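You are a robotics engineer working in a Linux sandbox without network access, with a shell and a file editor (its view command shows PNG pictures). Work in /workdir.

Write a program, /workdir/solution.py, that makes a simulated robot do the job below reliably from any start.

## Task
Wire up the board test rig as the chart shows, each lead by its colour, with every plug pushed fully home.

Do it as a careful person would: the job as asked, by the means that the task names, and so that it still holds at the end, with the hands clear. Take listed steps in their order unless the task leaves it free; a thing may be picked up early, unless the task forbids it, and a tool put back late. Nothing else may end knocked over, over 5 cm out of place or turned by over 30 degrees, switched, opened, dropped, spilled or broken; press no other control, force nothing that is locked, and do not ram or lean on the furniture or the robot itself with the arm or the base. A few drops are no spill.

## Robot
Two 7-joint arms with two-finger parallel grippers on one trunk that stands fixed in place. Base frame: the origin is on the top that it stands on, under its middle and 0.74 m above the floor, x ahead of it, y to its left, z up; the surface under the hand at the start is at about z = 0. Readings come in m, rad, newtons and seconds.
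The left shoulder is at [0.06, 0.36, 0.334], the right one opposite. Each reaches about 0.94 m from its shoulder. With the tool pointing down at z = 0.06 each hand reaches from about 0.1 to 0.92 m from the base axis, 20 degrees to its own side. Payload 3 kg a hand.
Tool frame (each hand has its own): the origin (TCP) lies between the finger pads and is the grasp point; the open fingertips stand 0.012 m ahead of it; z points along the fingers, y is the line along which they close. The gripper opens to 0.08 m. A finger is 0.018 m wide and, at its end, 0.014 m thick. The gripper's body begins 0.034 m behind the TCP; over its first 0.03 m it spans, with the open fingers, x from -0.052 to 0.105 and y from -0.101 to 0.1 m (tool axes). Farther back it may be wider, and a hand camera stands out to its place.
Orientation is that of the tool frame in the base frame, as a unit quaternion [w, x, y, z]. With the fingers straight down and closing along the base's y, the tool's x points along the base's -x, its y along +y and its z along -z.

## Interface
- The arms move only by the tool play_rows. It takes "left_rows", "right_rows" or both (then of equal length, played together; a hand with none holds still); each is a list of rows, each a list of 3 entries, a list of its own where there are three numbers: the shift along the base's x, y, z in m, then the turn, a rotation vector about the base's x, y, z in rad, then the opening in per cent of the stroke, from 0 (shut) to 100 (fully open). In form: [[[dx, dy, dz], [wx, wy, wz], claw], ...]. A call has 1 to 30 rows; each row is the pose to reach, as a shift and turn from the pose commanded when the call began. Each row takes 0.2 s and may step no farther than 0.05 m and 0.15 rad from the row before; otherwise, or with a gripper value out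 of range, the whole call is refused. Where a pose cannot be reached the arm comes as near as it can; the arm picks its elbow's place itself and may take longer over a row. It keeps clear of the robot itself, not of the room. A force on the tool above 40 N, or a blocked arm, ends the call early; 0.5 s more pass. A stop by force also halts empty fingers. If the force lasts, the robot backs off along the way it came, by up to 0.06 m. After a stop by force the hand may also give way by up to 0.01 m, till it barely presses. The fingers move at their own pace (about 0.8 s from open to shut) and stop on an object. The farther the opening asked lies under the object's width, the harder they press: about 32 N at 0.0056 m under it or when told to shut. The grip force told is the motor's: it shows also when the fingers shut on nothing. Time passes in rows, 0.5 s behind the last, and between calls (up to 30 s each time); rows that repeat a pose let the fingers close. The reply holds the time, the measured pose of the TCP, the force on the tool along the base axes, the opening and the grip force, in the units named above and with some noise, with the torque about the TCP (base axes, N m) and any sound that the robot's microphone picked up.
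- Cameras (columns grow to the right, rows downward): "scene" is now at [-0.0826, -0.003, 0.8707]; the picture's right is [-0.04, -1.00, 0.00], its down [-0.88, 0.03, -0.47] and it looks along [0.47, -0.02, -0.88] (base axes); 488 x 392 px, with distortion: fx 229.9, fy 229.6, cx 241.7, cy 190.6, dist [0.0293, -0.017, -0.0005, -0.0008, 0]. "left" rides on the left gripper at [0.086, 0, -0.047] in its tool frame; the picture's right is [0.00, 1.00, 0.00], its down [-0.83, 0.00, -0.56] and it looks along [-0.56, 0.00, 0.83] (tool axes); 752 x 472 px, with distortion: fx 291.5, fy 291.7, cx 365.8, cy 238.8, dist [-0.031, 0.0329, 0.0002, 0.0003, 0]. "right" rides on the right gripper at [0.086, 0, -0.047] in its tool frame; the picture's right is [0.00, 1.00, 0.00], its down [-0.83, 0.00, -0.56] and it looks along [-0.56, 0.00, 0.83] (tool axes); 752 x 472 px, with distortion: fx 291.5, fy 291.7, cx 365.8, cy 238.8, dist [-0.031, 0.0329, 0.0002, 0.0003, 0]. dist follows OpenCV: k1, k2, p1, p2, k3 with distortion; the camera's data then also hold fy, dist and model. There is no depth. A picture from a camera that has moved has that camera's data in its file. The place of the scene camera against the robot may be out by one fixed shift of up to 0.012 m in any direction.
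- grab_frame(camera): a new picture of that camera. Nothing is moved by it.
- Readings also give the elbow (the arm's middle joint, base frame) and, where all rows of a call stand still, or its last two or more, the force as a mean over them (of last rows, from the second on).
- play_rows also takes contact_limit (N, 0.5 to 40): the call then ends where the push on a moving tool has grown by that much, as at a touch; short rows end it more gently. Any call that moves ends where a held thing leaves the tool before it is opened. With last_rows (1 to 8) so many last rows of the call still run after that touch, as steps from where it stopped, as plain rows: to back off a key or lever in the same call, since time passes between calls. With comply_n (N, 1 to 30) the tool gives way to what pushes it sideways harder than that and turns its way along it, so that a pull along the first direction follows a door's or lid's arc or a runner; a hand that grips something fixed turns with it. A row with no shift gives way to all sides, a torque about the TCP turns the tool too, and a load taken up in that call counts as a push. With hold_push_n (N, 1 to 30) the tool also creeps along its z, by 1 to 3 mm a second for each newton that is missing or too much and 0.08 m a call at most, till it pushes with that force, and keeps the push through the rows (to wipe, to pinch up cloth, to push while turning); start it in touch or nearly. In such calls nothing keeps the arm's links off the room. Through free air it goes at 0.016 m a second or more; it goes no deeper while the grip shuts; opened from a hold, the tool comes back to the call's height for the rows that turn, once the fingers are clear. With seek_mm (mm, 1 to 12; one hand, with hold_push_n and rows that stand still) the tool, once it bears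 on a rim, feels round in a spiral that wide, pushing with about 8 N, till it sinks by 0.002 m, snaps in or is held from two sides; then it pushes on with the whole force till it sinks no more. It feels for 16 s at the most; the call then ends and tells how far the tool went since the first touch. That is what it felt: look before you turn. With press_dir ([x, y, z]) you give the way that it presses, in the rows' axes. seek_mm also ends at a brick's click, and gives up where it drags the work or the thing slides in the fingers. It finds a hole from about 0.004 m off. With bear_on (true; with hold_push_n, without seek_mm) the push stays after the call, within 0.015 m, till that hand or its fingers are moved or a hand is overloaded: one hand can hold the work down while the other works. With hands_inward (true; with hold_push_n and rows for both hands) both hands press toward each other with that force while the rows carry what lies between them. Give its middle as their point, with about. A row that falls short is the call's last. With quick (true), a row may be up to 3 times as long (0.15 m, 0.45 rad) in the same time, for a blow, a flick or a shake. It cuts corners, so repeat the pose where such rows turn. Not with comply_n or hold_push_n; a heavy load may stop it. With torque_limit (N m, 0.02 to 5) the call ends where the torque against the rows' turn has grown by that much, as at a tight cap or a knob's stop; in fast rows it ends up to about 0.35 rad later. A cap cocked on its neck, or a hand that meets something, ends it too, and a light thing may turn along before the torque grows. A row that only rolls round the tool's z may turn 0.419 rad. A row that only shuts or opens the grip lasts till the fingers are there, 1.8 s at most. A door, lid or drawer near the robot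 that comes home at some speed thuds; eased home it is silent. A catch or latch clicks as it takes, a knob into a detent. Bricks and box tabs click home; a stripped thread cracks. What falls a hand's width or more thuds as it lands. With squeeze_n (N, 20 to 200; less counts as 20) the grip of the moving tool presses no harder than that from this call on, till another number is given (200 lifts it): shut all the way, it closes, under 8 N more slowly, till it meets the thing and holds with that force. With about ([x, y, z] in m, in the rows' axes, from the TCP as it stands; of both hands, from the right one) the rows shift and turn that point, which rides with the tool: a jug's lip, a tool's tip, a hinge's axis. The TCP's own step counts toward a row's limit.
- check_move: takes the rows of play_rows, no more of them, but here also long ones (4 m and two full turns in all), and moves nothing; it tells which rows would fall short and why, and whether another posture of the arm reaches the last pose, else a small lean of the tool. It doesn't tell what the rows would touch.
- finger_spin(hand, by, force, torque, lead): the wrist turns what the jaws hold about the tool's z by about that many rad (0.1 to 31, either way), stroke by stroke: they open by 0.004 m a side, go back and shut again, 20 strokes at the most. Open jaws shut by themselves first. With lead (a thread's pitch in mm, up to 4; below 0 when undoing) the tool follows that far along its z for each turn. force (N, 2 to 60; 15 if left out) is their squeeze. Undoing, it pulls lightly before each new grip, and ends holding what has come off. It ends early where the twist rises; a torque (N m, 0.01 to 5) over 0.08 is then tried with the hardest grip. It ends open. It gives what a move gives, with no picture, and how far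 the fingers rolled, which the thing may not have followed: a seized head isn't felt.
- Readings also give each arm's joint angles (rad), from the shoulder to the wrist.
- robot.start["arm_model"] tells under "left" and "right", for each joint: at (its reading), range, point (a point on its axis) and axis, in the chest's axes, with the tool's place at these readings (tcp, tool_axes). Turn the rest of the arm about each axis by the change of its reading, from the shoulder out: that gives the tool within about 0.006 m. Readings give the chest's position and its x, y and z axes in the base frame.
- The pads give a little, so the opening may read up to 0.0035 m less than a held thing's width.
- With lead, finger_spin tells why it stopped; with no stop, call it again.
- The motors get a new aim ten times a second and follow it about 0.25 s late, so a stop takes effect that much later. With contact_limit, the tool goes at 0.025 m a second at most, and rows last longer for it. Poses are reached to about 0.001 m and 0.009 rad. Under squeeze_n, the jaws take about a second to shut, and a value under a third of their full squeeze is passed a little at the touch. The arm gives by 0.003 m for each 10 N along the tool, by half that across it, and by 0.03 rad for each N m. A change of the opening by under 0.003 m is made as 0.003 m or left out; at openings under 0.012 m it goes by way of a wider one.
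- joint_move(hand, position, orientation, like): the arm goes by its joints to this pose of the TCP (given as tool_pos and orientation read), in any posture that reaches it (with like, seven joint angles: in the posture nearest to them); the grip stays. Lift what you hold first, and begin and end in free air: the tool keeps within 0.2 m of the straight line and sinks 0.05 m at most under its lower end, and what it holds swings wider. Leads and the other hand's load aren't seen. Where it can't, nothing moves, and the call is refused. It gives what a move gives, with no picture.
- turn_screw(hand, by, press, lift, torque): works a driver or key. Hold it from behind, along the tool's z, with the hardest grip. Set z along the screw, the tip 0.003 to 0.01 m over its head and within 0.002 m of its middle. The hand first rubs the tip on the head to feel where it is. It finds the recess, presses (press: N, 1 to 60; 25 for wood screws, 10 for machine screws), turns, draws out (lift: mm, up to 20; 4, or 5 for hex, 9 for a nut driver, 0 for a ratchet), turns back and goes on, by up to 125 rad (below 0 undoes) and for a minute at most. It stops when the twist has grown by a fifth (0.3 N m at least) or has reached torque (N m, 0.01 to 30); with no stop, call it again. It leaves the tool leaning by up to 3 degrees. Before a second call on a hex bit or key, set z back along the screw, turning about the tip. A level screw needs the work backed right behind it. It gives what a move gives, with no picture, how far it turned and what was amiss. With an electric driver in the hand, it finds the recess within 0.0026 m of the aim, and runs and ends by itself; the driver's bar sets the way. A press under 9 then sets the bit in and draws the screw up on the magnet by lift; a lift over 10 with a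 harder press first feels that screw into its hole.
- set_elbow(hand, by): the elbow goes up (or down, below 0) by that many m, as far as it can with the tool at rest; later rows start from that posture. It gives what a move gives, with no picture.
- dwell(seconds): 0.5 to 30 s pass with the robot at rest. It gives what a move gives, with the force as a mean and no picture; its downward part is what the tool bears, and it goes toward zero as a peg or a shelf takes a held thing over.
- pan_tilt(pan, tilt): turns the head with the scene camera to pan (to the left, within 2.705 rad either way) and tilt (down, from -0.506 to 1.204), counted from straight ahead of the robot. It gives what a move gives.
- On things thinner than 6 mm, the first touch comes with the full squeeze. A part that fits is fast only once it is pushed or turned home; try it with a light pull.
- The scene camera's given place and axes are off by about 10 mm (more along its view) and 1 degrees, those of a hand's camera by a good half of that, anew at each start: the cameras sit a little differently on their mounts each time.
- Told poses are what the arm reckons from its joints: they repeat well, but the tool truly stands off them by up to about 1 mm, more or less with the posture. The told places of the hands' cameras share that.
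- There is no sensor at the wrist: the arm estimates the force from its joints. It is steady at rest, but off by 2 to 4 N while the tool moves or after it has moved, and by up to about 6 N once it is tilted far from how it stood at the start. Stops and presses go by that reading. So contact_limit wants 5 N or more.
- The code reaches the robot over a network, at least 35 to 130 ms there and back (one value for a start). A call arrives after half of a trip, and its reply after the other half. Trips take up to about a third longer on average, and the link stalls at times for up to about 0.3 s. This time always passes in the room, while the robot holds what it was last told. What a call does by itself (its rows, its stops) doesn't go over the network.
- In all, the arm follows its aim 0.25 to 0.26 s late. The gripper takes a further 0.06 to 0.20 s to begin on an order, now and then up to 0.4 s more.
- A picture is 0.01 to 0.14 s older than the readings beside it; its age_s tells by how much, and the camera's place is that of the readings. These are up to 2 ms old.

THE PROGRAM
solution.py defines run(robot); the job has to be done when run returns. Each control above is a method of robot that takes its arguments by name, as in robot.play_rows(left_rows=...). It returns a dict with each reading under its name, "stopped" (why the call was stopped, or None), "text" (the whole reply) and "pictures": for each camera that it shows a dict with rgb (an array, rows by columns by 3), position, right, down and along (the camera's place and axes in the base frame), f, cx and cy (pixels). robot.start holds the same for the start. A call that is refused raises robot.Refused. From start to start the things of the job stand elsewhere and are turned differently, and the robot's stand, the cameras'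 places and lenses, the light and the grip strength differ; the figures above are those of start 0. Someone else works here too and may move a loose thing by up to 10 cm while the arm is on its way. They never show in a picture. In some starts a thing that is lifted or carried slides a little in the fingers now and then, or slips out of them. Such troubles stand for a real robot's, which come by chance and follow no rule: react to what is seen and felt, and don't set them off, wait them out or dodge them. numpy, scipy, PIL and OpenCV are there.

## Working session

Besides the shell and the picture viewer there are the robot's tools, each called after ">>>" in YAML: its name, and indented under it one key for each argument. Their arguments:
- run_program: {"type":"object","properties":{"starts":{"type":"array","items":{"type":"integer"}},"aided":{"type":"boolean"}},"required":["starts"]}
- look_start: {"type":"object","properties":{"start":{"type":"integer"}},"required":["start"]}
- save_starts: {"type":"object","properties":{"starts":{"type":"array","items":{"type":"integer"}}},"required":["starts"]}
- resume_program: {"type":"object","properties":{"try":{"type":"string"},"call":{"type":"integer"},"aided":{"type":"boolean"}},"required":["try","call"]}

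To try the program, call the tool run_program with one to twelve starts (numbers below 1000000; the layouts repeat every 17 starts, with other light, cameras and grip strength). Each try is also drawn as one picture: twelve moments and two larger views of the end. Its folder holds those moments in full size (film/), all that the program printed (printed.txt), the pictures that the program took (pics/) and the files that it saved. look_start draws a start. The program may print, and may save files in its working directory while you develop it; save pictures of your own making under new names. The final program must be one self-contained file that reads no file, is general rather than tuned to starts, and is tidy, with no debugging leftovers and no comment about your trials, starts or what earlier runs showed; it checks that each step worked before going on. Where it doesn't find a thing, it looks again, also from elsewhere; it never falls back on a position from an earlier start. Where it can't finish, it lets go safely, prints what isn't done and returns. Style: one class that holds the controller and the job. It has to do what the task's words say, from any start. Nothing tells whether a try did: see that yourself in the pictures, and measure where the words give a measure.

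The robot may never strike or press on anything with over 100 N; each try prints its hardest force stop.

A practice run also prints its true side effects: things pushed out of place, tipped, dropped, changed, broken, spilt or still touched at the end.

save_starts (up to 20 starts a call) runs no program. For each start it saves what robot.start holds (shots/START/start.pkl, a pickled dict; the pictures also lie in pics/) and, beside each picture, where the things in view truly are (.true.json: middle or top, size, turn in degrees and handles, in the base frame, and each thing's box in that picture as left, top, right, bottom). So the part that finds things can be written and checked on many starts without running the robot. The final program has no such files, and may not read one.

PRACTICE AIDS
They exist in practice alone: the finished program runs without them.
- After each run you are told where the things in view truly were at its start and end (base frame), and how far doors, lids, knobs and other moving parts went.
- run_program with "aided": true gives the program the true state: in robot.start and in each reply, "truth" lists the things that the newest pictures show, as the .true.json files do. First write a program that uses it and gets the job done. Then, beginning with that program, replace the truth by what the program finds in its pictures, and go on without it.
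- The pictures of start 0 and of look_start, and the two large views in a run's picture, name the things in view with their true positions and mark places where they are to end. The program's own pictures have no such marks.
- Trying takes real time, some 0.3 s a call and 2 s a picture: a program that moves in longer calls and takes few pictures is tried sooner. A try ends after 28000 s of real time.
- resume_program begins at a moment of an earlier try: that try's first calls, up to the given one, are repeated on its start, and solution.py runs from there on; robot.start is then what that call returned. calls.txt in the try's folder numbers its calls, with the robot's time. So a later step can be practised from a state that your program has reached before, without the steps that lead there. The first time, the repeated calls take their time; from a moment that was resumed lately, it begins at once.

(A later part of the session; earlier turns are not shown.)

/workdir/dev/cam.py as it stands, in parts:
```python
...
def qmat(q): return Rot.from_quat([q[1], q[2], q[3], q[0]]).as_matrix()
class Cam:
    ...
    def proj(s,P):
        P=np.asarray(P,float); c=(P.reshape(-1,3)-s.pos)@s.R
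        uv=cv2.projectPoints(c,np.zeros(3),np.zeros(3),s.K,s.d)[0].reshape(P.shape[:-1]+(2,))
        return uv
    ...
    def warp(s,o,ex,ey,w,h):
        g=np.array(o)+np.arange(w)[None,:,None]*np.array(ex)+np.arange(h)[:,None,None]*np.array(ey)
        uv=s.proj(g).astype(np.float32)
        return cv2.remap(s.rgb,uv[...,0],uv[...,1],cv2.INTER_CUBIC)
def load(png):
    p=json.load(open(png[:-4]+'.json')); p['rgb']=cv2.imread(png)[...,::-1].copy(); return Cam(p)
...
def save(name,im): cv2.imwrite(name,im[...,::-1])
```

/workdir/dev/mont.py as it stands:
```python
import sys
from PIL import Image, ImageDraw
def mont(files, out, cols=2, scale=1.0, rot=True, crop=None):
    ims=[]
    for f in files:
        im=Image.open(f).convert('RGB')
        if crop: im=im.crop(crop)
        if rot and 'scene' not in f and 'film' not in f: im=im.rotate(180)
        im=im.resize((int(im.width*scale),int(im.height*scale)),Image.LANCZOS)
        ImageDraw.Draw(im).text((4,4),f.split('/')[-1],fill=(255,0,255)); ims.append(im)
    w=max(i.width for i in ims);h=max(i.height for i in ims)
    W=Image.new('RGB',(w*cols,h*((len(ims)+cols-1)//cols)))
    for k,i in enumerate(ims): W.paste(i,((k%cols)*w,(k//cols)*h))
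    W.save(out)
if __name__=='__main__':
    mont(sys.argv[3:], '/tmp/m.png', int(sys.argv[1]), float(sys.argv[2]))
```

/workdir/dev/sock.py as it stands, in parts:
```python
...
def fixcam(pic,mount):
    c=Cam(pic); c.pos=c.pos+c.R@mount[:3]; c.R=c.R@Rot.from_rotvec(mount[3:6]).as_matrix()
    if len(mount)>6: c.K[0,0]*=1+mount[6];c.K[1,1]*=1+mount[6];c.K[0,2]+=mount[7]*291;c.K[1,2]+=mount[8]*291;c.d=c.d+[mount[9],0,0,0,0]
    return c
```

```bash
cd /workdir && cut -c1-230 runs/005_start0/notes.txt | sed 's/\[0.2[0-9]*, [-0-9.]*, 0.9[0-9]*, [-0-9.]*\]//' | head -75; ls runs/005_start0/pics | grep left.png | tr '\n' ' '
```

```text
  jm right 6 6 dev 0.021 0.01 dt 1.9 like [-0.11 -0.7   0.14  2.58  0.09  1.25 -0.03] dq 0.01 err [-0.2 -0.3 -0.3] None
  jm left 4 6 dev 0.027 0.06 dt 1.7 like [-0.25 -0.59  0.58  2.78  0.4   0.78 -0.01] dq 0.01 err [ 0.  -0.  -0.3] None
  jm left 6 6 dev 0.009 0.01 dt 1.5 like [-0.34 -1.02  0.92  2.9   0.86  0.98 -0.15] dq 0.01 err [ 0.1 -0.1 -0.1] None
  jm left 4 5 dev 0.021 0.06 dt 1.8 like [-0.41 -0.6   1.49  2.86  1.02  0.24  0.14] dq 0.05 err [ 0.3  0.2 -0.3] None
  jm left 5 5 dev 0.003 0.01 dt 1.3 like [-0.62 -0.52  1.75  2.82  0.93  0.05  0.28] dq 0.02 err [-0.4 -0.5 -0.4] None
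  jm left 3 3 dev 0.005 0.05 dt 2.5 like [-1.07 -0.52  2.08  2.55  0.01  0.28  1.48] dq 0.04 err [-0.3 -0.6  0.2] None
  jm left 6 6 dev 0.022 0.15 dt 4.7 like [-1.03 -0.48  2.02  2.65  2.15  0.17 -1.42] dq 0.04 err [ 0.  -0.3  0.2] None
  jm left 4 4 dev 0.008 0.08 dt 3.0 like [-1.1  -0.51  2.09  2.57  0.95  0.38  0.16] dq 0.01 err [-0.1  0.1  0.2] None
calib left 41 [469.24 -17.48  40.01  -2.92   5.14  -6.17  -2.45  -1.14   1.34  -3.19] 0.14148328675295632
  jm left 5 5 dev 0.005 0.03 dt 3.1 like [-1.14 -0.54  2.06  2.79  0.75  0.07  0.78] dq 0.02 err [ 0.2 -0.3  0.1] None
down t 26.3 [401.5 174.8  16.2]  F [0.1, -0.8, 2.3] T [0.24, 0.1, 0.22] gap 0.0284 0.0 None {}
grip t 28.1 [401.6 174.8  15.9]  F [0.2, -0.5, 1.4] T [0.12, 0.08, 0.2] gap 0.011 32.0 None {'left_mean force': [0.2, -0.6, 1.4], 'right_mean force': [1.62, 0.81, -0.76]}
   truth gripped {'centre': [0.388, 0.215, 0.006], 'yaw': -59.0, 'tilt': 90, 'foot_top_z': [0.0, 0.012]}
   truth gripped {'centre': [0.409, 0.18, 0.006], 'yaw': -58.0, 'tilt': 90, 'foot_top_z': [0.0, 0.012]}
lift t 29.6 [391.1 173.5  76.2]  F [0.3, -0.4, 0.9] T [0.09, -0.11, -0.12] gap 0.011 31.5 None {}
  jm left 4 4 dev 0.015 0.08 dt 3.1 like [-1.15 -0.71  2.06  2.64  1.95  0.27 -0.85] dq 0.04 err [ 0.3 -0.  -0.3] None
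pre t 34.2 [428.8 183.8  50.4]  F [-0.6, 0.0, 2.2] T [-0.05, 0.04, 0.22] gap 0.011 32.0 None {'left_mean force': [-0.57, 0.14, 2.16], 'right_mean force': [1.5, 0.79, -0.76]}
   truth pre {'centre': [0.389, 0.217, 0.006], 'yaw': -68.0, 'tilt': 90, 'foot_top_z': [0.0, 0.012]}
   truth pre {'centre': [0.437, 0.184, 0.04], 'yaw': -90.0, 'tilt': 90, 'foot_top_z': [0.034, 0.046]}
home [448.83 183.52  49.83]
in0 t 35.6 [430.4 183.6  50.1]  F [-1.1, 0.5, 1.9] T [-0.19, -0.05, 0.06] gap 0.011 32.2 None {'left_mean force': [-1.02, 0.48, 1.87], 'right_mean force': [1.52, 0.79, -0.77]}
in1 t 36.8 [432.5 183.7  50. ]  F [-1.3, 0.5, 1.9] T [-0.21, -0.1, 0.0] gap 0.011 32.0 None {'left_mean force': [-1.12, 0.41, 1.91], 'right_mean force': [1.52, 0.77, -0.75]}
in2 t 38.1 [434.6 183.5  50. ]  F [-1.6, 0.5, 2.0] T [-0.22, -0.11, -0.08] gap 0.011 32.1 None {'left_mean force': [-1.49, 0.39, 1.92], 'right_mean force': [1.54, 0.79, -0.75]}
in3 t 39.3 [436.4 183.5  50.1]  F [-1.2, 0.4, 1.9] T [-0.2, 0.01, -0.06] gap 0.011 31.7 None {'left_mean force': [-1.18, 0.39, 1.81], 'right_mean force': [1.53, 0.78, -0.72]}
in4 t 40.6 [438.2 182.7  49.8]  F [-2.3, -1.7, 1.9] T [-0.35, 0.0, -0.23] gap 0.011 32.0 None {'left_mean force': [-2.29, -1.55, 2.09], 'right_mean force': [1.52, 0.78, -0.72]}
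in5 t 41.8 [439.3 182.9  49.9]  F [-4.0, -1.9, 2.4] T [-0.25, 0.03, -0.13] gap 0.011 32.0 None {'left_mean force': [-4.31, -2.1, 2.46], 'right_mean force': [1.53, 0.78, -0.73]}
in6 t 43.0 [441.4 182.8  49.8]  F [-6.1, -2.3, 2.8] T [-0.21, -0.03, -0.03] gap 0.011 32.0 None {'left_mean force': [-6.09, -2.3, 2.82], 'right_mean force': [1.55, 0.81, -0.73]}
in7 t 44.2 [443.3 182.8  49.6]  F [-6.9, -2.0, 2.3] T [-0.27, -0.15, -0.06] gap 0.011 31.9 None {'left_mean force': [-6.97, -2.11, 2.54], 'right_mean force': [1.57, 0.79, -0.71]}
in8 t 45.5 [444.1 182.7  49.8]  F [-10.0, -1.6, 2.8] T [-0.26, -0.17, -0.12] gap 0.011 31.7 None {'left_mean force': [-10.23, -1.67, 2.91], 'right_mean force': [1.56, 0.81, -0.7]}
in9 t 46.7 [445.1 182.8  50. ]  F [-14.3, -1.4, 3.1] T [-0.23, -0.15, -0.16] gap 0.011 31.9 None {'left_mean force': [-14.37, -1.35, 3.12], 'right_mean force': [1.55, 0.77, -0.72]}
in10 t 47.9 [446.6 182.8  50. ]  F [-15.5, -1.0, 3.1] T [-0.26, -0.12, -0.09] gap 0.011 31.9 None {'left_mean force': [-15.27, -0.87, 3.2], 'right_mean force': [1.57, 0.78, -0.71]}
in11 t 49.1 [449.3 182.9  49.8]  F [-15.3, -1.1, 3.0] T [-0.32, -0.04, -0.09] gap 0.011 31.7 None {'left_mean force': [-15.24, -1.07, 3.02], 'right_mean force': [1.54, 0.82, -0.72], 'heard': 'snap'}
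in12 t 50.3 [449.7 182.9  49.7]  F [-20.2, -1.0, 3.2] T [-0.3, -0.01, -0.05] gap 0.011 32.1 None {'left_mean force': [-19.68, -1.06, 3.22], 'right_mean force': [1.56, 0.79, -0.74]}
   truth in {'centre': [0.389, 0.218, 0.006], 'yaw': -72.0, 'tilt': 90, 'foot_top_z': [0.0, 0.012]}
   truth in {'centre': [0.458, 0.183, 0.04], 'yaw': -90.0, 'tilt': 90, 'foot_top_z': [0.034, 0.046]}
open t 52.6 [449.6 182.9  49.7]  F [-1.5, 0.5, 1.8] T [-0.26, -0.1, -0.04] gap 0.0242 0.1 None {'left_mean force': [-1.61, 0.48, 1.91], 'right_mean force': [1.57, 0.8, -0.72]}
   truth open {'centre': [0.389, 0.218, 0.006], 'yaw': -72.0, 'tilt': 90, 'foot_top_z': [0.0, 0.012]}
   truth open {'centre': [0.458, 0.183, 0.04], 'yaw': -90.0, 'tilt': 90, 'foot_top_z': [0.034, 0.046]}
   truth after {'centre': [0.389, 0.218, 0.006], 'yaw': -72.0, 'tilt': 90, 'foot_top_z': [0.0, 0.012]}
   truth after {'centre': [0.458, 0.183, 0.04], 'yaw': -90.0, 'tilt': 90, 'foot_top_z': [0.034, 0.046]}
  jm left 3 3 dev 0.007 0.02 dt 1.6 like [-0.78 -0.66  1.62  2.83  1.35  0.52 -0.39] dq 0.04 err [-0.5  0.  -0.1] None
   truth find {'centre': [0.389, 0.218, 0.006], 'yaw': -72.0, 'tilt': 90, 'foot_top_z': [0.0, 0.012]}
   truth find {'centre': [0.458, 0.183, 0.04], 'yaw': -90.0, 'tilt': 90, 'foot_top_z': [0.034, 0.046]}
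  jm left 2 4 dev 0.003 0.01 dt 1.4 like [-0.89 -0.65  1.87  2.82  1.64  0.26 -0.39] dq 0.01 err [0.2 0.1 0.2] None
  jm left 4 4 dev 0.014 0.06 dt 1.8 like [-1.22 -0.61  2.17  2.61  2.47 -0.05 -1.08] dq 0.08 err [-0.3  0.2  0.4] None
down t 62.9 [381.  215.4  15.5]  F [-0.5, -0.3, 2.0] T [0.05, 0.07, 0.0] gap 0.0282 0.1 None {}
grip t 64.9 [380.2 215.3  15.8]  F [-0.1, -0.8, 1.6] T [0.22, 0.08, 0.02] gap 0.011 32.0 None {'left_mean force': [-0.09, -0.57, 1.73], 'right_mean force': [1.57, 0.81, -0.71]}
   truth gripped {'centre': [0.39, 0.219, 0.006], 'yaw': -72.0, 'tilt': 90, 'foot_top_z': [0.0, 0.012]}
   truth gripped {'centre': [0.458, 0.183, 0.04], 'yaw': -90.0, 'tilt': 90, 'foot_top_z': [0.034, 0.046]}
lift t 66.4 [370.4 215.9  76.3]  F [0.8, -1.3, 0.8] T [0.27, -0.02, -0.07] gap 0.011 31.9 None {}
  jm left 3 3 dev 0.003 0.05 dt 2.0 like [-1.43 -0.57  1.95  2.74  2.54  0.33 -1.83] dq 0.09 err [ 0.3 -0.  -0. ] None
pre t 69.9 [428.7 311.5  49.4]  F [-1.1, -0.3, 3.3] T [-0.01, 0.02, 0.16] gap 0.011 32.3 None {'left_mean force': [-0.96, -0.12, 2.63], 'right_mean force': [1.51, 0.82, -0.71]}
   truth pre {'centre': [0.439, 0.312, 0.04], 'yaw': -90.0, 'tilt': 90, 'foot_top_z': [0.033, 0.046]}
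   truth pre {'centre': [0.458, 0.183, 0.04], 'yaw': -90.0, 'tilt': 90, 'foot_top_z': [0.034, 0.046]}
home [449.2  311.52  50.13]
in0 t 71.2 [430.5 311.3  50.5]  F [-1.0, 0.3, 2.6] T [-0.09, -0.06, 0.01] gap 0.011 32.4 None {'left_mean force': [-0.95, 0.07, 2.4], 'right_mean force': [1.54, 0.82, -0.69]}
in1 t 72.4 [433.3 311.3  50.3]  F [-1.5, 0.4, 2.3] T [-0.08, -0.2, 0.02] gap 0.011 32.2 None {'left_mean force': [-1.5, 0.38, 2.29], 'right_mean force': [1.53, 0.85, -0.7]}
in2 t 73.6 [435.  311.1  50.3]  F [-1.6, 0.6, 2.3] T [-0.09, -0.26, 0.0] gap 0.011 32.0 None {'left_mean force': [-1.69, 0.42, 2.39], 'right_mean force': [1.51, 0.8, -0.7]}
in3 t 74.8 [436.7 310.9  50.3]  F [-3.3, -0.8, 1.6] T [-0.07, -0.19, 0.03] gap 0.011 31.9 None {'left_mean force': [-3.09, -0.52, 1.55], 'right_mean force': [1.49, 0.83, -0.69]}
in4 t 76.1 [438.1 311.   50.1]  F [-5.4, -2.7, 1.8] T [-0.05, -0.29, -0.01] gap 0.011 31.8 None {'left_mean force': [-5.21, -2.5, 1.74], 'right_mean force': [1.51, 0.83, -0.68]}
in5 t 77.3 [440.4 311.   50.1]  F [-4.9, -3.4, 1.6] T [-0.1, -0.14, 0.01] gap 0.011 32.3 None {'left_mean force': [-4.98, -3.3, 1.48], 'right_mean force': [1.49, 0.84, -0.67]}
in6 t 78.5 [441.5 311.1  50.2]  F [-5.6, -3.9, 1.8] T [-0.13, -0.07, 0.03] gap 0.011 32.3 None {'left_mean force': [-5.45, -4.08, 1.7], 'right_mean force': [1.48, 0.84, -0.68]}
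in7 t 79.7 [442.6 310.9  50.3]  F [-8.8, -4.6, 2.5] T [-0.17, 0.0, -0.07] gap 0.011 31.9 None {'left_mean force': [-9.0, -4.71, 2.39], 'right_mean force': [1.49, 0.83, -0.68]}
in8 t 81.0 [443.6 311.   50.6]  F [-12.5, -5.3, 2.3] T [-0.09, 0.05, -0.11] gap 0.011 32.1 None {'left_mean force': [-12.73, -5.18, 2.14], 'right_mean force': [1.5, 0.83, -0.67]}
in9 t 82.2 [446.1 311.1  50.3]  F [-11.1, -4.5, 1.8] T [-0.11, 0.09, -0.05] gap 0.011 31.9 None {'left_mean force': [-11.14, -4.53, 1.78], 'right_mean force': [1.51, 0.83, -0.65]}
in10 t 83.5 [448.1 311.1  50.2]  F [-13.1, -4.6, 1.2] T [-0.15, -0.01, -0.12] gap 0.011 31.8 None {'left_mean force': [-13.05, -4.64, 1.32], 'right_mean force': [1.5, 0.83, -0.67], 'heard': 'snap'}
in11 t 84.8 [448.1 311.2  50.2]  F [-19.7, -5.7, 1.8] T [-0.15, 0.0, -0.07] gap 0.011 32.2 None {'left_mean force': [-19.49, -5.71, 1.27], 'right_mean force': [1.49, 0.82, -0.65]}
in12 t 86.0 [448.1 311.2  50.2]  F [-25.9, -6.7, 1.1] T [-0.19, 0.01, -0.09] gap 0.011 32.4 None {'left_mean force': [-26.19, -6.76, 1.08], 'right_mean force': [1.51, 0.81, -0.69]}
   truth in {'centre': [0.458, 0.311, 0.04], 'yaw': -91.0, 'tilt': 89, 'foot_top_z': [0.034, 0.047]}
   truth in {'centre': [0.458, 0.183, 0.04], 'yaw': -90.0, 'tilt': 90, 'foot_top_z': [0.034, 0.046]}
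open t 88.3 [448.  311.2  50.2]  F [-1.8, -0.8, 2.1] T [-0.07, -0.12, 0.0] gap 0.0242 0.1 None {'left_mean force': [-1.56, -0.83, 2.01], 'right_mean force': [1.5, 0.84, -0.7]}
   truth open {'centre': [0.458, 0.311, 0.04], 'yaw': -90.0, 'tilt': 89, 'foot_top_z': [0.034, 0.047]}
   truth open {'centre': [0.458, 0.183, 0.04], 'yaw': -90.0, 'tilt': 90, 'foot_top_z': [0.034, 0.046]}
   truth after {'centre': [0.458, 0.311, 0.04], 'yaw': -90.0, 'tilt': 89, 'foot_top_z': [0.034, 0.047]}
   truth after {'centre': [0.458, 0.183, 0.04], 'yaw': -90.0, 'tilt': 90, 'foot_top_z': [0.034, 0.046]}
000_left.png 007_left.png 010_left.png 012_left.png 015_left.png 019_left.png 021_left.png 024_left.png 027_left.png 029_left.png 031_left.png 037_left.png 043_left.png 050_left.png 053_left.png 055_left.png 057_left.png 062_left.png 064_left.png 068_left.png 070_left.png 072_left.png 074_left.png 080_left.png 086_left.png 093_left.png 096_left.png 098_left.png 
```

```bash
cd /workdir/runs/005_start0/pics && python3 - <<'EOF'
import sys; sys.path.insert(0,'/workdir/dev')
from mont import mont
mont([f'{n:03d}_left.png' for n in (19,21,24,27,29,31,50,55,98)],'/tmp/m.png',3,1.6,crop=(216,222,516,472))
EOF
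```

```text
(no output)
```

View /tmp/m.png

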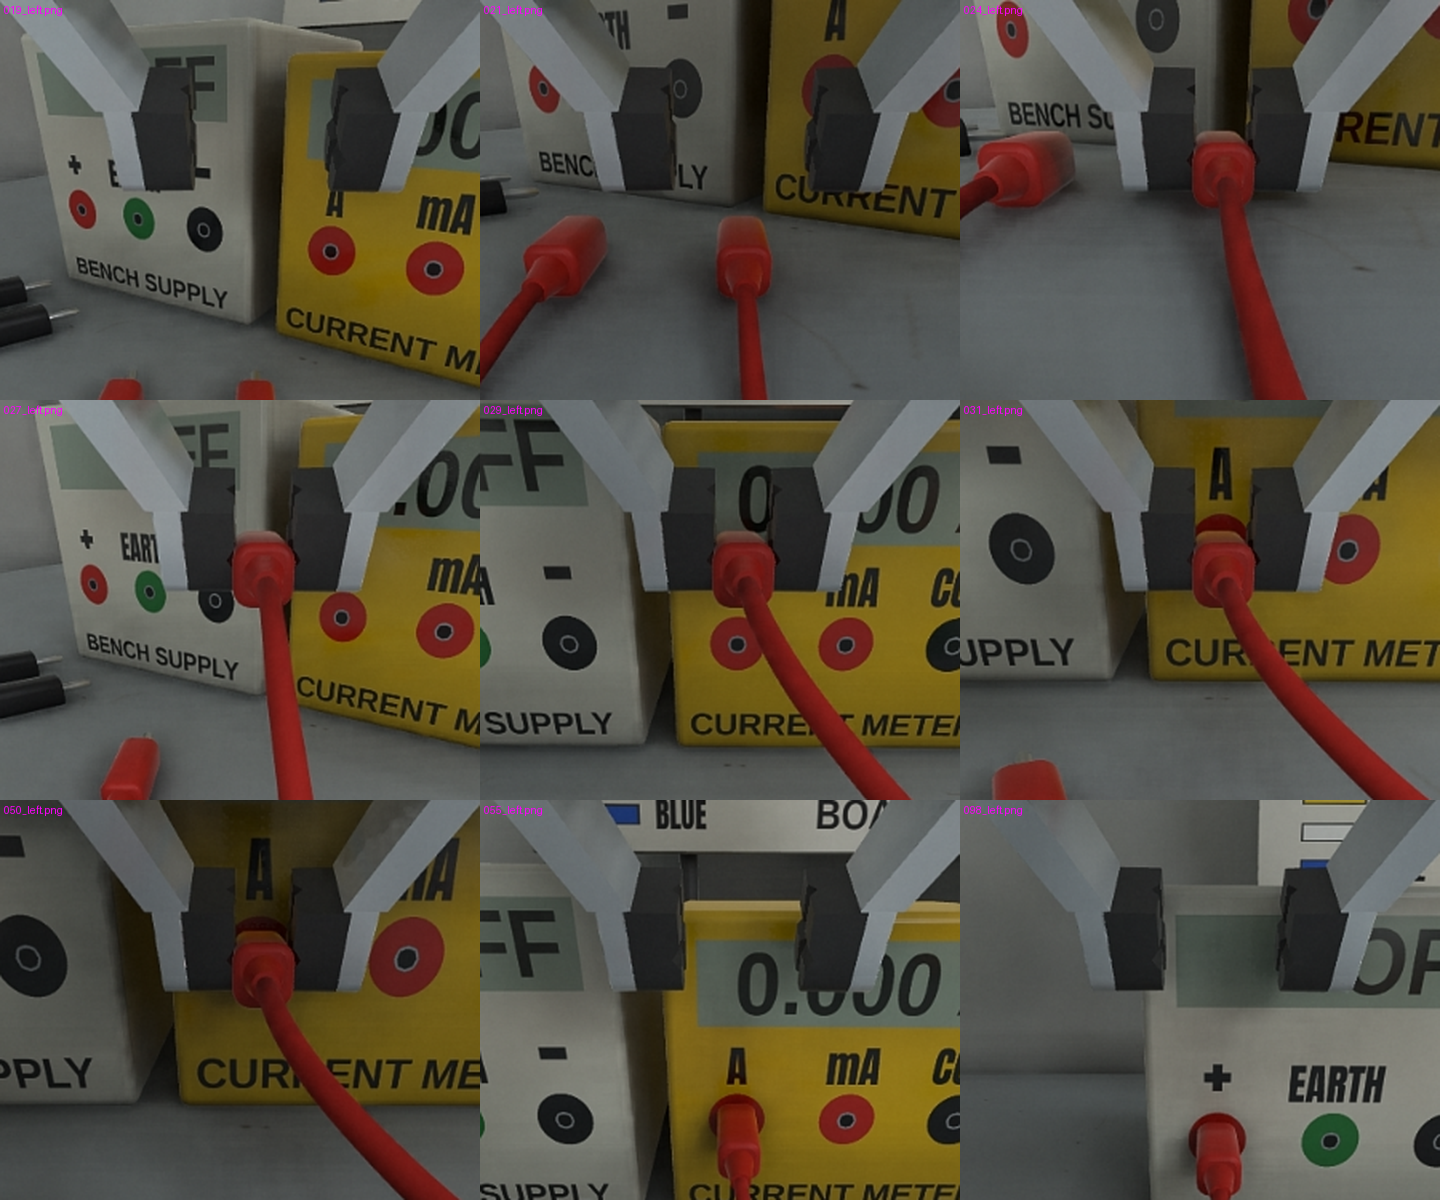

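```bash
cd /workdir && cat > /tmp/t.py <<'EOF'
import sys; sys.path.insert(0,'/workdir/dev')
from sock import *
OBS=pickle.load(open('/tmp/obs.pkl','rb'))
outs=[]
for s in (2,14):
    L=pickle.load(open(f'runs/004_start{s}/log.pkl','rb'))
    l=L[12] if s==2 else L[12]
    l=[l for l in L if l['tag']=='top' and l['cam']=='left'][1]
    c=fixcam(l['pic'],OBS[s,'left'][1][4:]); x=OBS[s,'left'][1]
    outs.append(c.warp([x[0]+0.02,x[1]+0.35,0.006],[0,-0.001,0],[-0.001,0,0],700,250))
L=pickle.load(open('runs/005_start0/log.pkl','rb'))
a=[l for l in L if l['tag']=='find'][0]['pic']['rgb'][::-1,::-1][:,:700]
b=cv2.imread(sorted(__import__('glob').glob('runs/005_start0/film/*'))[-1])[...,::-1]; print(b.shape)
b=cv2.resize(b[60:300,90:400],(700,472),interpolation=cv2.INTER_CUBIC)
save('/tmp/a.png',np.vstack([np.hstack(outs),np.hstack([a,b])]))
EOF
python3 /tmp/t.py
```

```text
(400, 640, 3)
```

View /tmp/a.png

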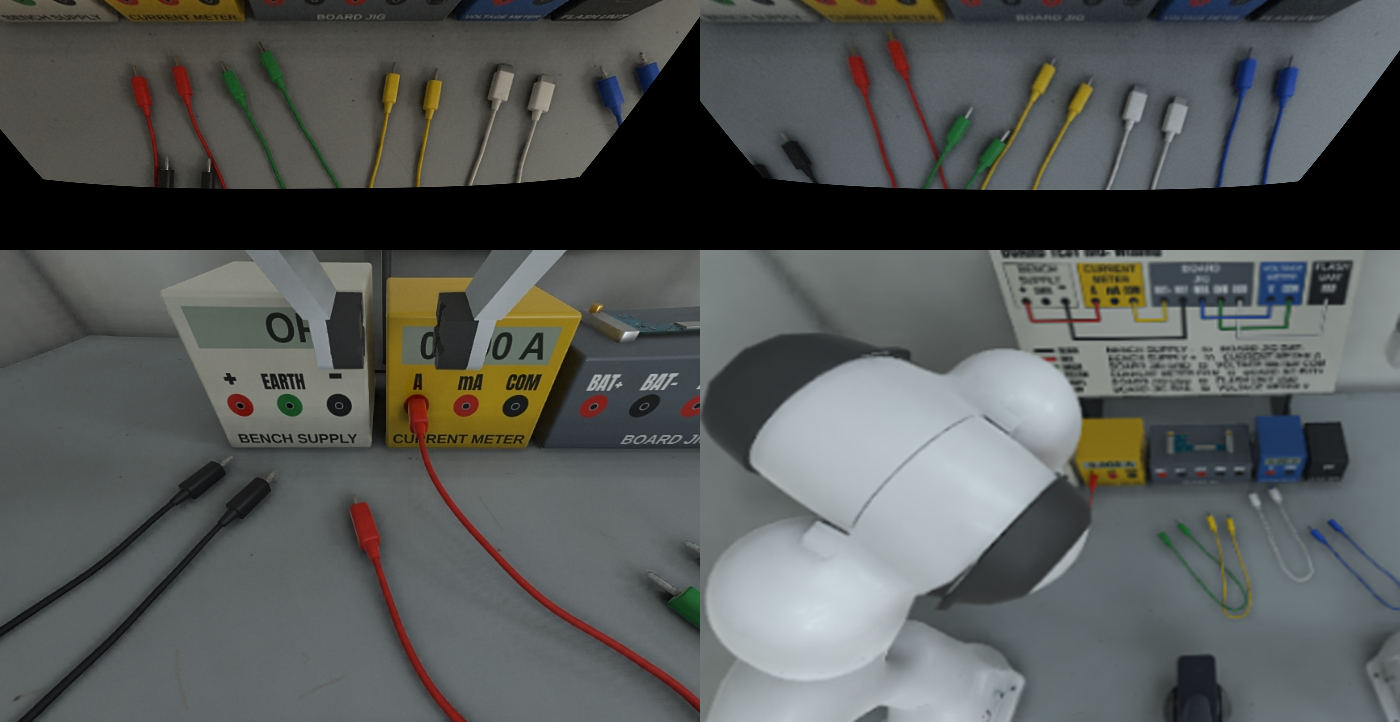

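```bash
cd /workdir && cat > /tmp/t.py <<'EOF'
import sys; sys.path.insert(0,'/workdir/dev')
from sock import *
np.set_printoptions(precision=2,suppress=True,linewidth=170)
OBS=pickle.load(open('/tmp/obs.pkl','rb'))
for s in (0,2,12,14):
  L=pickle.load(open(f'runs/004_start{s}/log.pkl','rb'))
  for h in ('left','right'):
    x=OBS[s,h][1]; acc={}
    for l in [l for l in L if l['tag']=='top' and l['cam']==h][:2]:
        c=fixcam(l['pic'],x[4:])
        im=c.warp([x[0]-0.01,c.pos[1]+0.2,0.006],[0,-0.001,0],[-0.001,0,0],400,int((x[0]-0.01-c.pos[0])*1000)); bg=np.median(im.reshape(-1,3),0)+4
        for t in l['truth']:
            if 'plug' in t['name']:
                a=np.radians(t['yaw']+90); P=np.array(t['centre'])+np.outer(np.linspace(-0.010,0.006,9),[np.cos(a),np.sin(a),0]); P[:,2]=0.01
                uv=c.proj(P).round().astype(int)
                if uv.min()<0 or uv[:,0].max()>751 or uv[:,1].max()>471: continue
                acc.setdefault(t['name'][:3],[]).append(np.median(c.rgb[uv[:,1],uv[:,0]]+4.,0)/bg)
    print(s,h,bg,' '.join(f'{k}{np.median(v,0)}' for k,v in sorted(acc.items())))
EOF
python3 /tmp/t.py
```

```text
0 left [94. 99. 99.] bla[0.29 0.28 0.28] gre[0.42 0.98 0.54] red[1.35 0.33 0.27] whi[1.6  1.56 1.56] yel[1.61 1.33 0.35]
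0 right [ 94. 101. 102.] bla[0.31 0.3  0.3 ] gre[0.36 0.95 0.48] red[1.32 0.31 0.26] whi[1.55 1.51 1.51] yel[1.63 1.32 0.29]
2 left [85. 83. 75.] gre[0.4  0.97 0.51] red[1.37 0.33 0.27] whi[1.83 1.8  1.83] yel[1.76 1.45 0.39]
2 right [100. 102.  97.] gre[0.8  1.02 0.82] red[0.94 0.91 0.92] whi[1.66 1.61 1.61] yel[1.58 1.28 0.27]
12 left [132. 131. 121.] bla[0.32 0.31 0.31] gre[0.39 0.96 0.51] red[1.32 0.32 0.25] whi[1.71 1.7  1.71] yel[1.58 1.31 0.33]
12 right [114. 118. 111.] bla[0.32 0.31 0.31] gre[0.34 0.86 0.43] red[1.29 0.3  0.23] whi[1.62 1.59 1.58] yel[1.51 1.23 0.26]
14 left [89. 95. 97.] bla[0.3  0.29 0.31] gre[0.47 1.06 0.59] red[1.38 0.32 0.27] whi[1.74 1.69 1.69] yel[1.71 1.4  0.38]
14 right [97. 98. 99.] gre[0.36 0.95 0.47] red[1.69 1.64 1.65] whi[1.58 1.53 1.49] yel[1.55 1.25 0.27]
```

```bash
cd /workdir && cat > /tmp/t.py <<'EOF'
import sys; sys.path.insert(0,'/workdir/dev')
from sock import *
OBS=pickle.load(open('/tmp/obs.pkl','rb'))
rows=[]
for s,h in ((0,'left'),(0,'right'),(2,'left'),(14,'right')):
    L=pickle.load(open(f'runs/004_start{s}/log.pkl','rb')); x=OBS[s,h][1]; r=[]
    V=[l for l in L if l['cam']==h]
    for l,w in ((V[3],800),(V[-1],400)):
        c=fixcam(l['pic'],x[4:]); p=np.array(l['state'][h+'_tool_pos']); R=qmat(l['state'][h+'_orientation']); res=0.00015
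        im=c.warp(p+R@[0.009,w/2*res,-0.024],-R[:,1]*res,R[:,2]*res,w,280)
        im=(255*(im/255.)**0.7).astype(np.uint8)
        for k in np.arange(-12,13):
            u=int(w/2+k*0.005/res)
            if 0<=u<w: im[::4,u]=(255,0,0) if k%2==0 else (0,120,255)
        for k in range(-4,4): im[int(160+k*0.005/res),::4]=(255,0,0) if k else (0,255,0)
        r.append(im)
    rows.append(np.hstack(r))
save('/tmp/a.png',np.vstack(rows))
EOF
python3 /tmp/t.py
```

```text
(no output)
```

View /tmp/a.png

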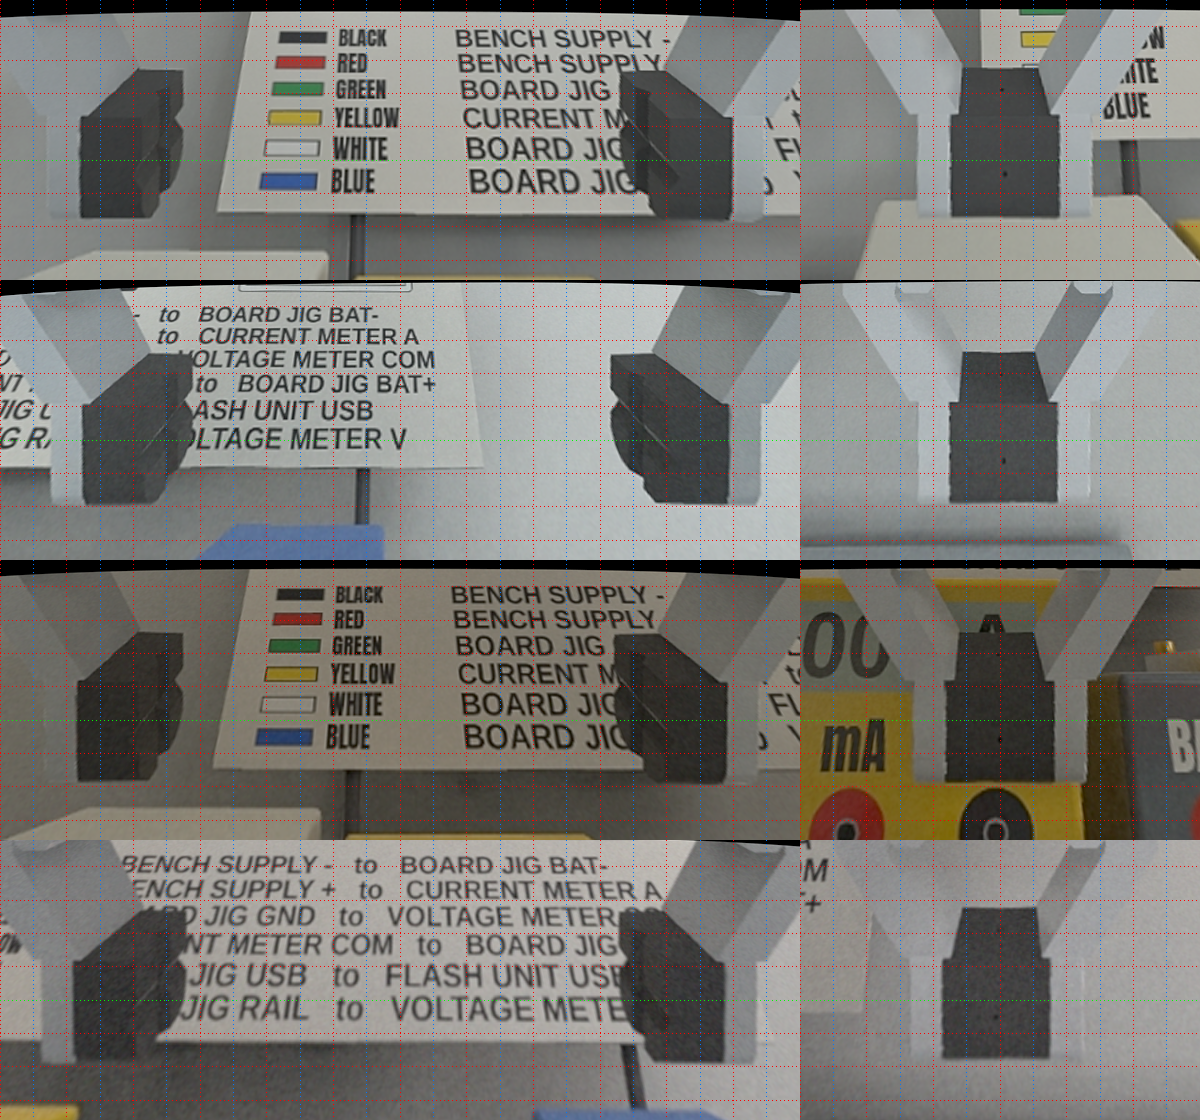

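```bash
cd /workdir; ls; ls dev runs; cat dev/mk.sh; echo ----; cat dev/cam.py; echo ----; cat dev/base.py; echo ----; cat dev/kin.py
```

```text
dev
pics
runs
shots
solution.py
start0
dev:
base.py
cam.py
ex1.py
ex2.py
ex3.py
kin.py
mk.sh
mont.py
mot.py
sock.py

runs:
002_start2
003_start0
004_start0
004_start12
004_start14
004_start2
005_start0
cd /workdir; cat dev/cam.py dev/base.py dev/kin.py dev/sock.py dev/mot.py $1 | grep -v '^from cam import' > solution.py
----
import numpy as np, cv2, json, pickle
from scipy.spatial.transform import Rotation as Rot
def qmat(q): return Rot.from_quat([q[1], q[2], q[3], q[0]]).as_matrix()
class Cam:
    def __init__(s, p):
        s.rgb=p.get('rgb'); s.pos=np.array(p['position'],float)
        M=np.array([p['right'],p['down'],p['along']],float).T
        u,_,vt=np.linalg.svd(M); s.R=u@vt
        s.K=np.array([[p['f'],0,p['cx']],[0,p['fy'],p['cy']],[0,0,1]]); s.d=np.array(p['dist'],float)
    def proj(s,P):
        P=np.asarray(P,float); c=(P.reshape(-1,3)-s.pos)@s.R
        uv=cv2.projectPoints(c,np.zeros(3),np.zeros(3),s.K,s.d)[0].reshape(P.shape[:-1]+(2,))
        return uv
    def ray(s,uv):
        uv=np.asarray(uv,float); n=cv2.undistortPoints(uv.reshape(-1,1,2),s.K,s.d).reshape(-1,2)
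        r=np.c_[n,np.ones(len(n))]@s.R.T
        return (r/np.linalg.norm(r,axis=1,keepdims=True)).reshape(uv.shape[:-1]+(3,))
    def warp(s,o,ex,ey,w,h):
        g=np.array(o)+np.arange(w)[None,:,None]*np.array(ex)+np.arange(h)[:,None,None]*np.array(ey)
        uv=s.proj(g).astype(np.float32)
        return cv2.remap(s.rgb,uv[...,0],uv[...,1],cv2.INTER_CUBIC)
def load(png):
    p=json.load(open(png[:-4]+'.json')); p['rgb']=cv2.imread(png)[...,::-1].copy(); return Cam(p)
def tri(cams,uvs):
    A=np.zeros((3,3));b=np.zeros(3)
    for c,u in zip(cams,uvs):
        r=c.ray(u);M=np.eye(3)-np.outer(r,r);A+=M;b+=M@c.pos
    return np.linalg.solve(A,b)
def save(name,im): cv2.imwrite(name,im[...,::-1])
----
import numpy as np, pickle
from scipy.spatial.transform import Rotation as Rot

def qmat(q):
    return Rot.from_quat([q[1], q[2], q[3], q[0]]).as_matrix()

DOWN = np.diag([-1.0, 1.0, -1.0])
def orient(yaw=0.0, tilt=0.0, flip=False):
    R = DOWN @ (Rot.from_euler('z', np.pi).as_matrix() if flip else np.eye(3))
    return Rot.from_euler('z', yaw).as_matrix() @ Rot.from_euler('y', -tilt).as_matrix() @ R

class Ctl:
    def __init__(s, robot):
        s.r = robot; s.last = robot.start; s.grip = {'left': 100, 'right': 100}; s.log = []
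    def pose(s, h):
        return np.array(s.last[h + '_tool_pos']), qmat(s.last[h + '_orientation'])
    def move(s, h, p=None, R=None, grip=None, step=0.04, turn=0.13, hold=0, **kw):
        p0, R0 = s.pose(h)
        d = np.zeros(3) if p is None else np.array(p) - p0
        w = np.zeros(3) if R is None else Rot.from_matrix(R @ R0.T).as_rotvec()
        if grip is not None: s.grip[h] = grip
        n = max(1, int(np.ceil(max(np.linalg.norm(d) / step, np.linalg.norm(w) / turn))))
        n = min(n, 30 - hold)
        rows = [[(d * k / n).tolist(), (w * k / n).tolist(), s.grip[h]] for k in range(1, n + 1)]
        rows += [rows[-1]] * hold
        s.last = s.r.play_rows(**{h + '_rows': rows}, **kw)
        if s.last['stopped']: print('STOP', s.last['stopped'])
        return s.last
    def look(s, cam, tag=''):
        r = s.r.grab_frame(camera=cam)
        s.log.append(dict(tag=tag, cam=cam, pic=r['pictures'][cam], state={k: v for k, v in s.last.items() if k != 'pictures'}, truth=r.get('truth')))
        return r['pictures'][cam]
    def save(s):
        pickle.dump(s.log, open('log.pkl', 'wb'))
----
import numpy as np
from scipy.spatial.transform import Rotation as Rot
def rod(a,t):
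    K=np.array([[0,-a[2],a[1]],[a[2],0,-a[0]],[-a[1],a[0],0]]); return np.eye(3)+np.sin(t)*K+(1-np.cos(t))*K@K
def logm(R):
    v=np.array([R[2,1]-R[1,2],R[0,2]-R[2,0],R[1,0]-R[0,1]])/2; s=np.linalg.norm(v); c=(np.trace(R)-1)/2
    return v*(np.arctan2(s,c)/s) if s>1e-9 else v
class Arm:
    def __init__(s,m,chest):
        s.at=np.array(m['at']); s.rng=np.array(m['range']); s.pt=np.array(m['point'])+chest
        s.ax=np.array(m['axis']); s.ax/=np.linalg.norm(s.ax,axis=1,keepdims=True)
        s.tcp=np.array(m['tcp'])+chest; s.R=np.array(m['tool_axes']).T
    def fk(s,q):
        R=np.eye(3);t=np.zeros(3);P=[];A=[]
        for i in range(7):
            P.append(R@s.pt[i]+t);A.append(R@s.ax[i])
            Ri=rod(s.ax[i],q[i]-s.at[i]); t=t+R@(s.pt[i]-Ri@s.pt[i]); R=R@Ri
        return R@s.tcp+t,R@s.R,np.array(P),np.array(A)
    def ik(s,p,R,q,w,ref,it=60):
        q=np.array(q,float)
        for _ in range(it):
            t,Rt,P,A=s.fk(q)
            e=np.r_[p-t,logm(R@Rt.T)]; J=np.r_[np.cross(A,t-P).T,A.T]
            lo=q-s.rng[:,0];hi=s.rng[:,1]-q
            m=0.35
            pen=np.where(lo<m,m-lo,0)-np.where(hi<m,m-hi,0)
            H=1e4*J.T@J+np.diag(w+30*(pen!=0)+0.5); g=1e4*J.T@e+w*(ref-q)+30*pen
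            d=np.linalg.solve(H,g); d*=min(1,0.3/np.abs(d).max()); q+=d
            if np.abs(d).max()<1e-4: break
        return q,np.abs(e).max(),J

def rots(a,t):
    return Rot.from_rotvec(np.outer(t,a)).as_matrix()
def angle(a,u,v):
    u=u-np.outer(u@a,a); v=v-np.outer(v@a,a)
    return np.arctan2(np.cross(u,v)@a,np.sum(u*v,1))
def two_turns(a,b,u,v,sign):
    "angles with rot(a,ta) rot(b,tb) u = v"
    c=a@b; al=(c*(u@b)-v@a)/(c*c-1); be=(c*(v@a)-u@b)/(c*c-1); n=np.cross(a,b)
    g2=(np.sum(u*u,1)-al*al-be*be-2*al*be*c)/(n@n)
    m=np.outer(al,a)+np.outer(be,b)+np.outer(sign*np.sqrt(np.where(g2>=0,g2,np.nan)),n)
    return angle(a,m,v),angle(b,u,m)
def all_ik(s,p,R,n=120):
    ax,pt=s.ax,s.pt; S=pt[0]; W=pt[4]
    t7=np.linspace(*s.rng[6],n)-s.at[6]
    Rg=R@s.R.T; tg=p-Rg@s.tcp
    R7=rots(ax[6],-t7); R1=Rg@R7; t1=tg+(pt[6]-R7@pt[6])@Rg.T
    Sb=np.einsum('nji,nj->ni',R1,S-t1)-W
    u=W-pt[3];v=S-pt[3]
    t0=angle(ax[3],u[None],v[None])[0]; lu,lv=np.linalg.norm(u),np.linalg.norm(v)
    with np.errstate(invalid='ignore'):
        d=np.arccos((lu*lu+lv*lv-np.sum(Sb*Sb,1))/(2*lu*lv))
    ok=np.isfinite(d); out=[]
    if not ok.any(): return np.zeros((0,7))
    t7,R1,Sb,d=t7[ok],R1[ok],Sb[ok],d[ok]
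    t4=t0-d*np.sign(t0)
    R4=rots(ax[3],t4); S4=np.einsum('nji,j->ni',R4,v)+pt[3]-W
    for s1 in (1,-1):
        t5,t6=two_turns(ax[4],ax[5],Sb,S4,s1); k=np.isfinite(t5)
        if not k.any(): continue
        R3=R1[k]@np.transpose(R4[k]@rots(ax[4],t5[k])@rots(ax[5],t6[k]),(0,2,1))
        for s2 in (1,-1):
            ta,tb=two_turns(ax[0],ax[1],np.tile(ax[2],(k.sum(),1)),R3@ax[2],s2)
            ta,tb=np.nan_to_num(ta),np.nan_to_num(tb)
            Rr=np.transpose(rots(ax[0],ta)@rots(ax[1],tb),(0,2,1))@R3
            tc=angle(ax[2],np.tile(ax[3],(k.sum(),1)),Rr@ax[3])
            out.append(np.c_[ta,tb,tc,t4[k],t5[k],t6[k],t7[k]]+s.at)
    if not out: return np.zeros((0,7))
    q=np.vstack(out); mid=s.rng.mean(1); q=(q-mid+np.pi)%(2*np.pi)-np.pi+mid
    return q[((q>s.rng[:,0])&(q<s.rng[:,1])).all(1)]
def fks(s,Q):
    n=len(Q);R=np.tile(np.eye(3),(n,1,1));t=np.zeros((n,3));P=[];A=[]
    for i in range(7):
        P.append(R@s.pt[i]+t);A.append(R@s.ax[i])
        Ri=rots(s.ax[i],Q[:,i]-s.at[i]); t=t+np.einsum('nij,nj->ni',R,s.pt[i]-Ri@s.pt[i]); R=R@Ri
    return R@s.tcp+t,R@s.R,np.stack(P,1),np.stack(A,1)
```

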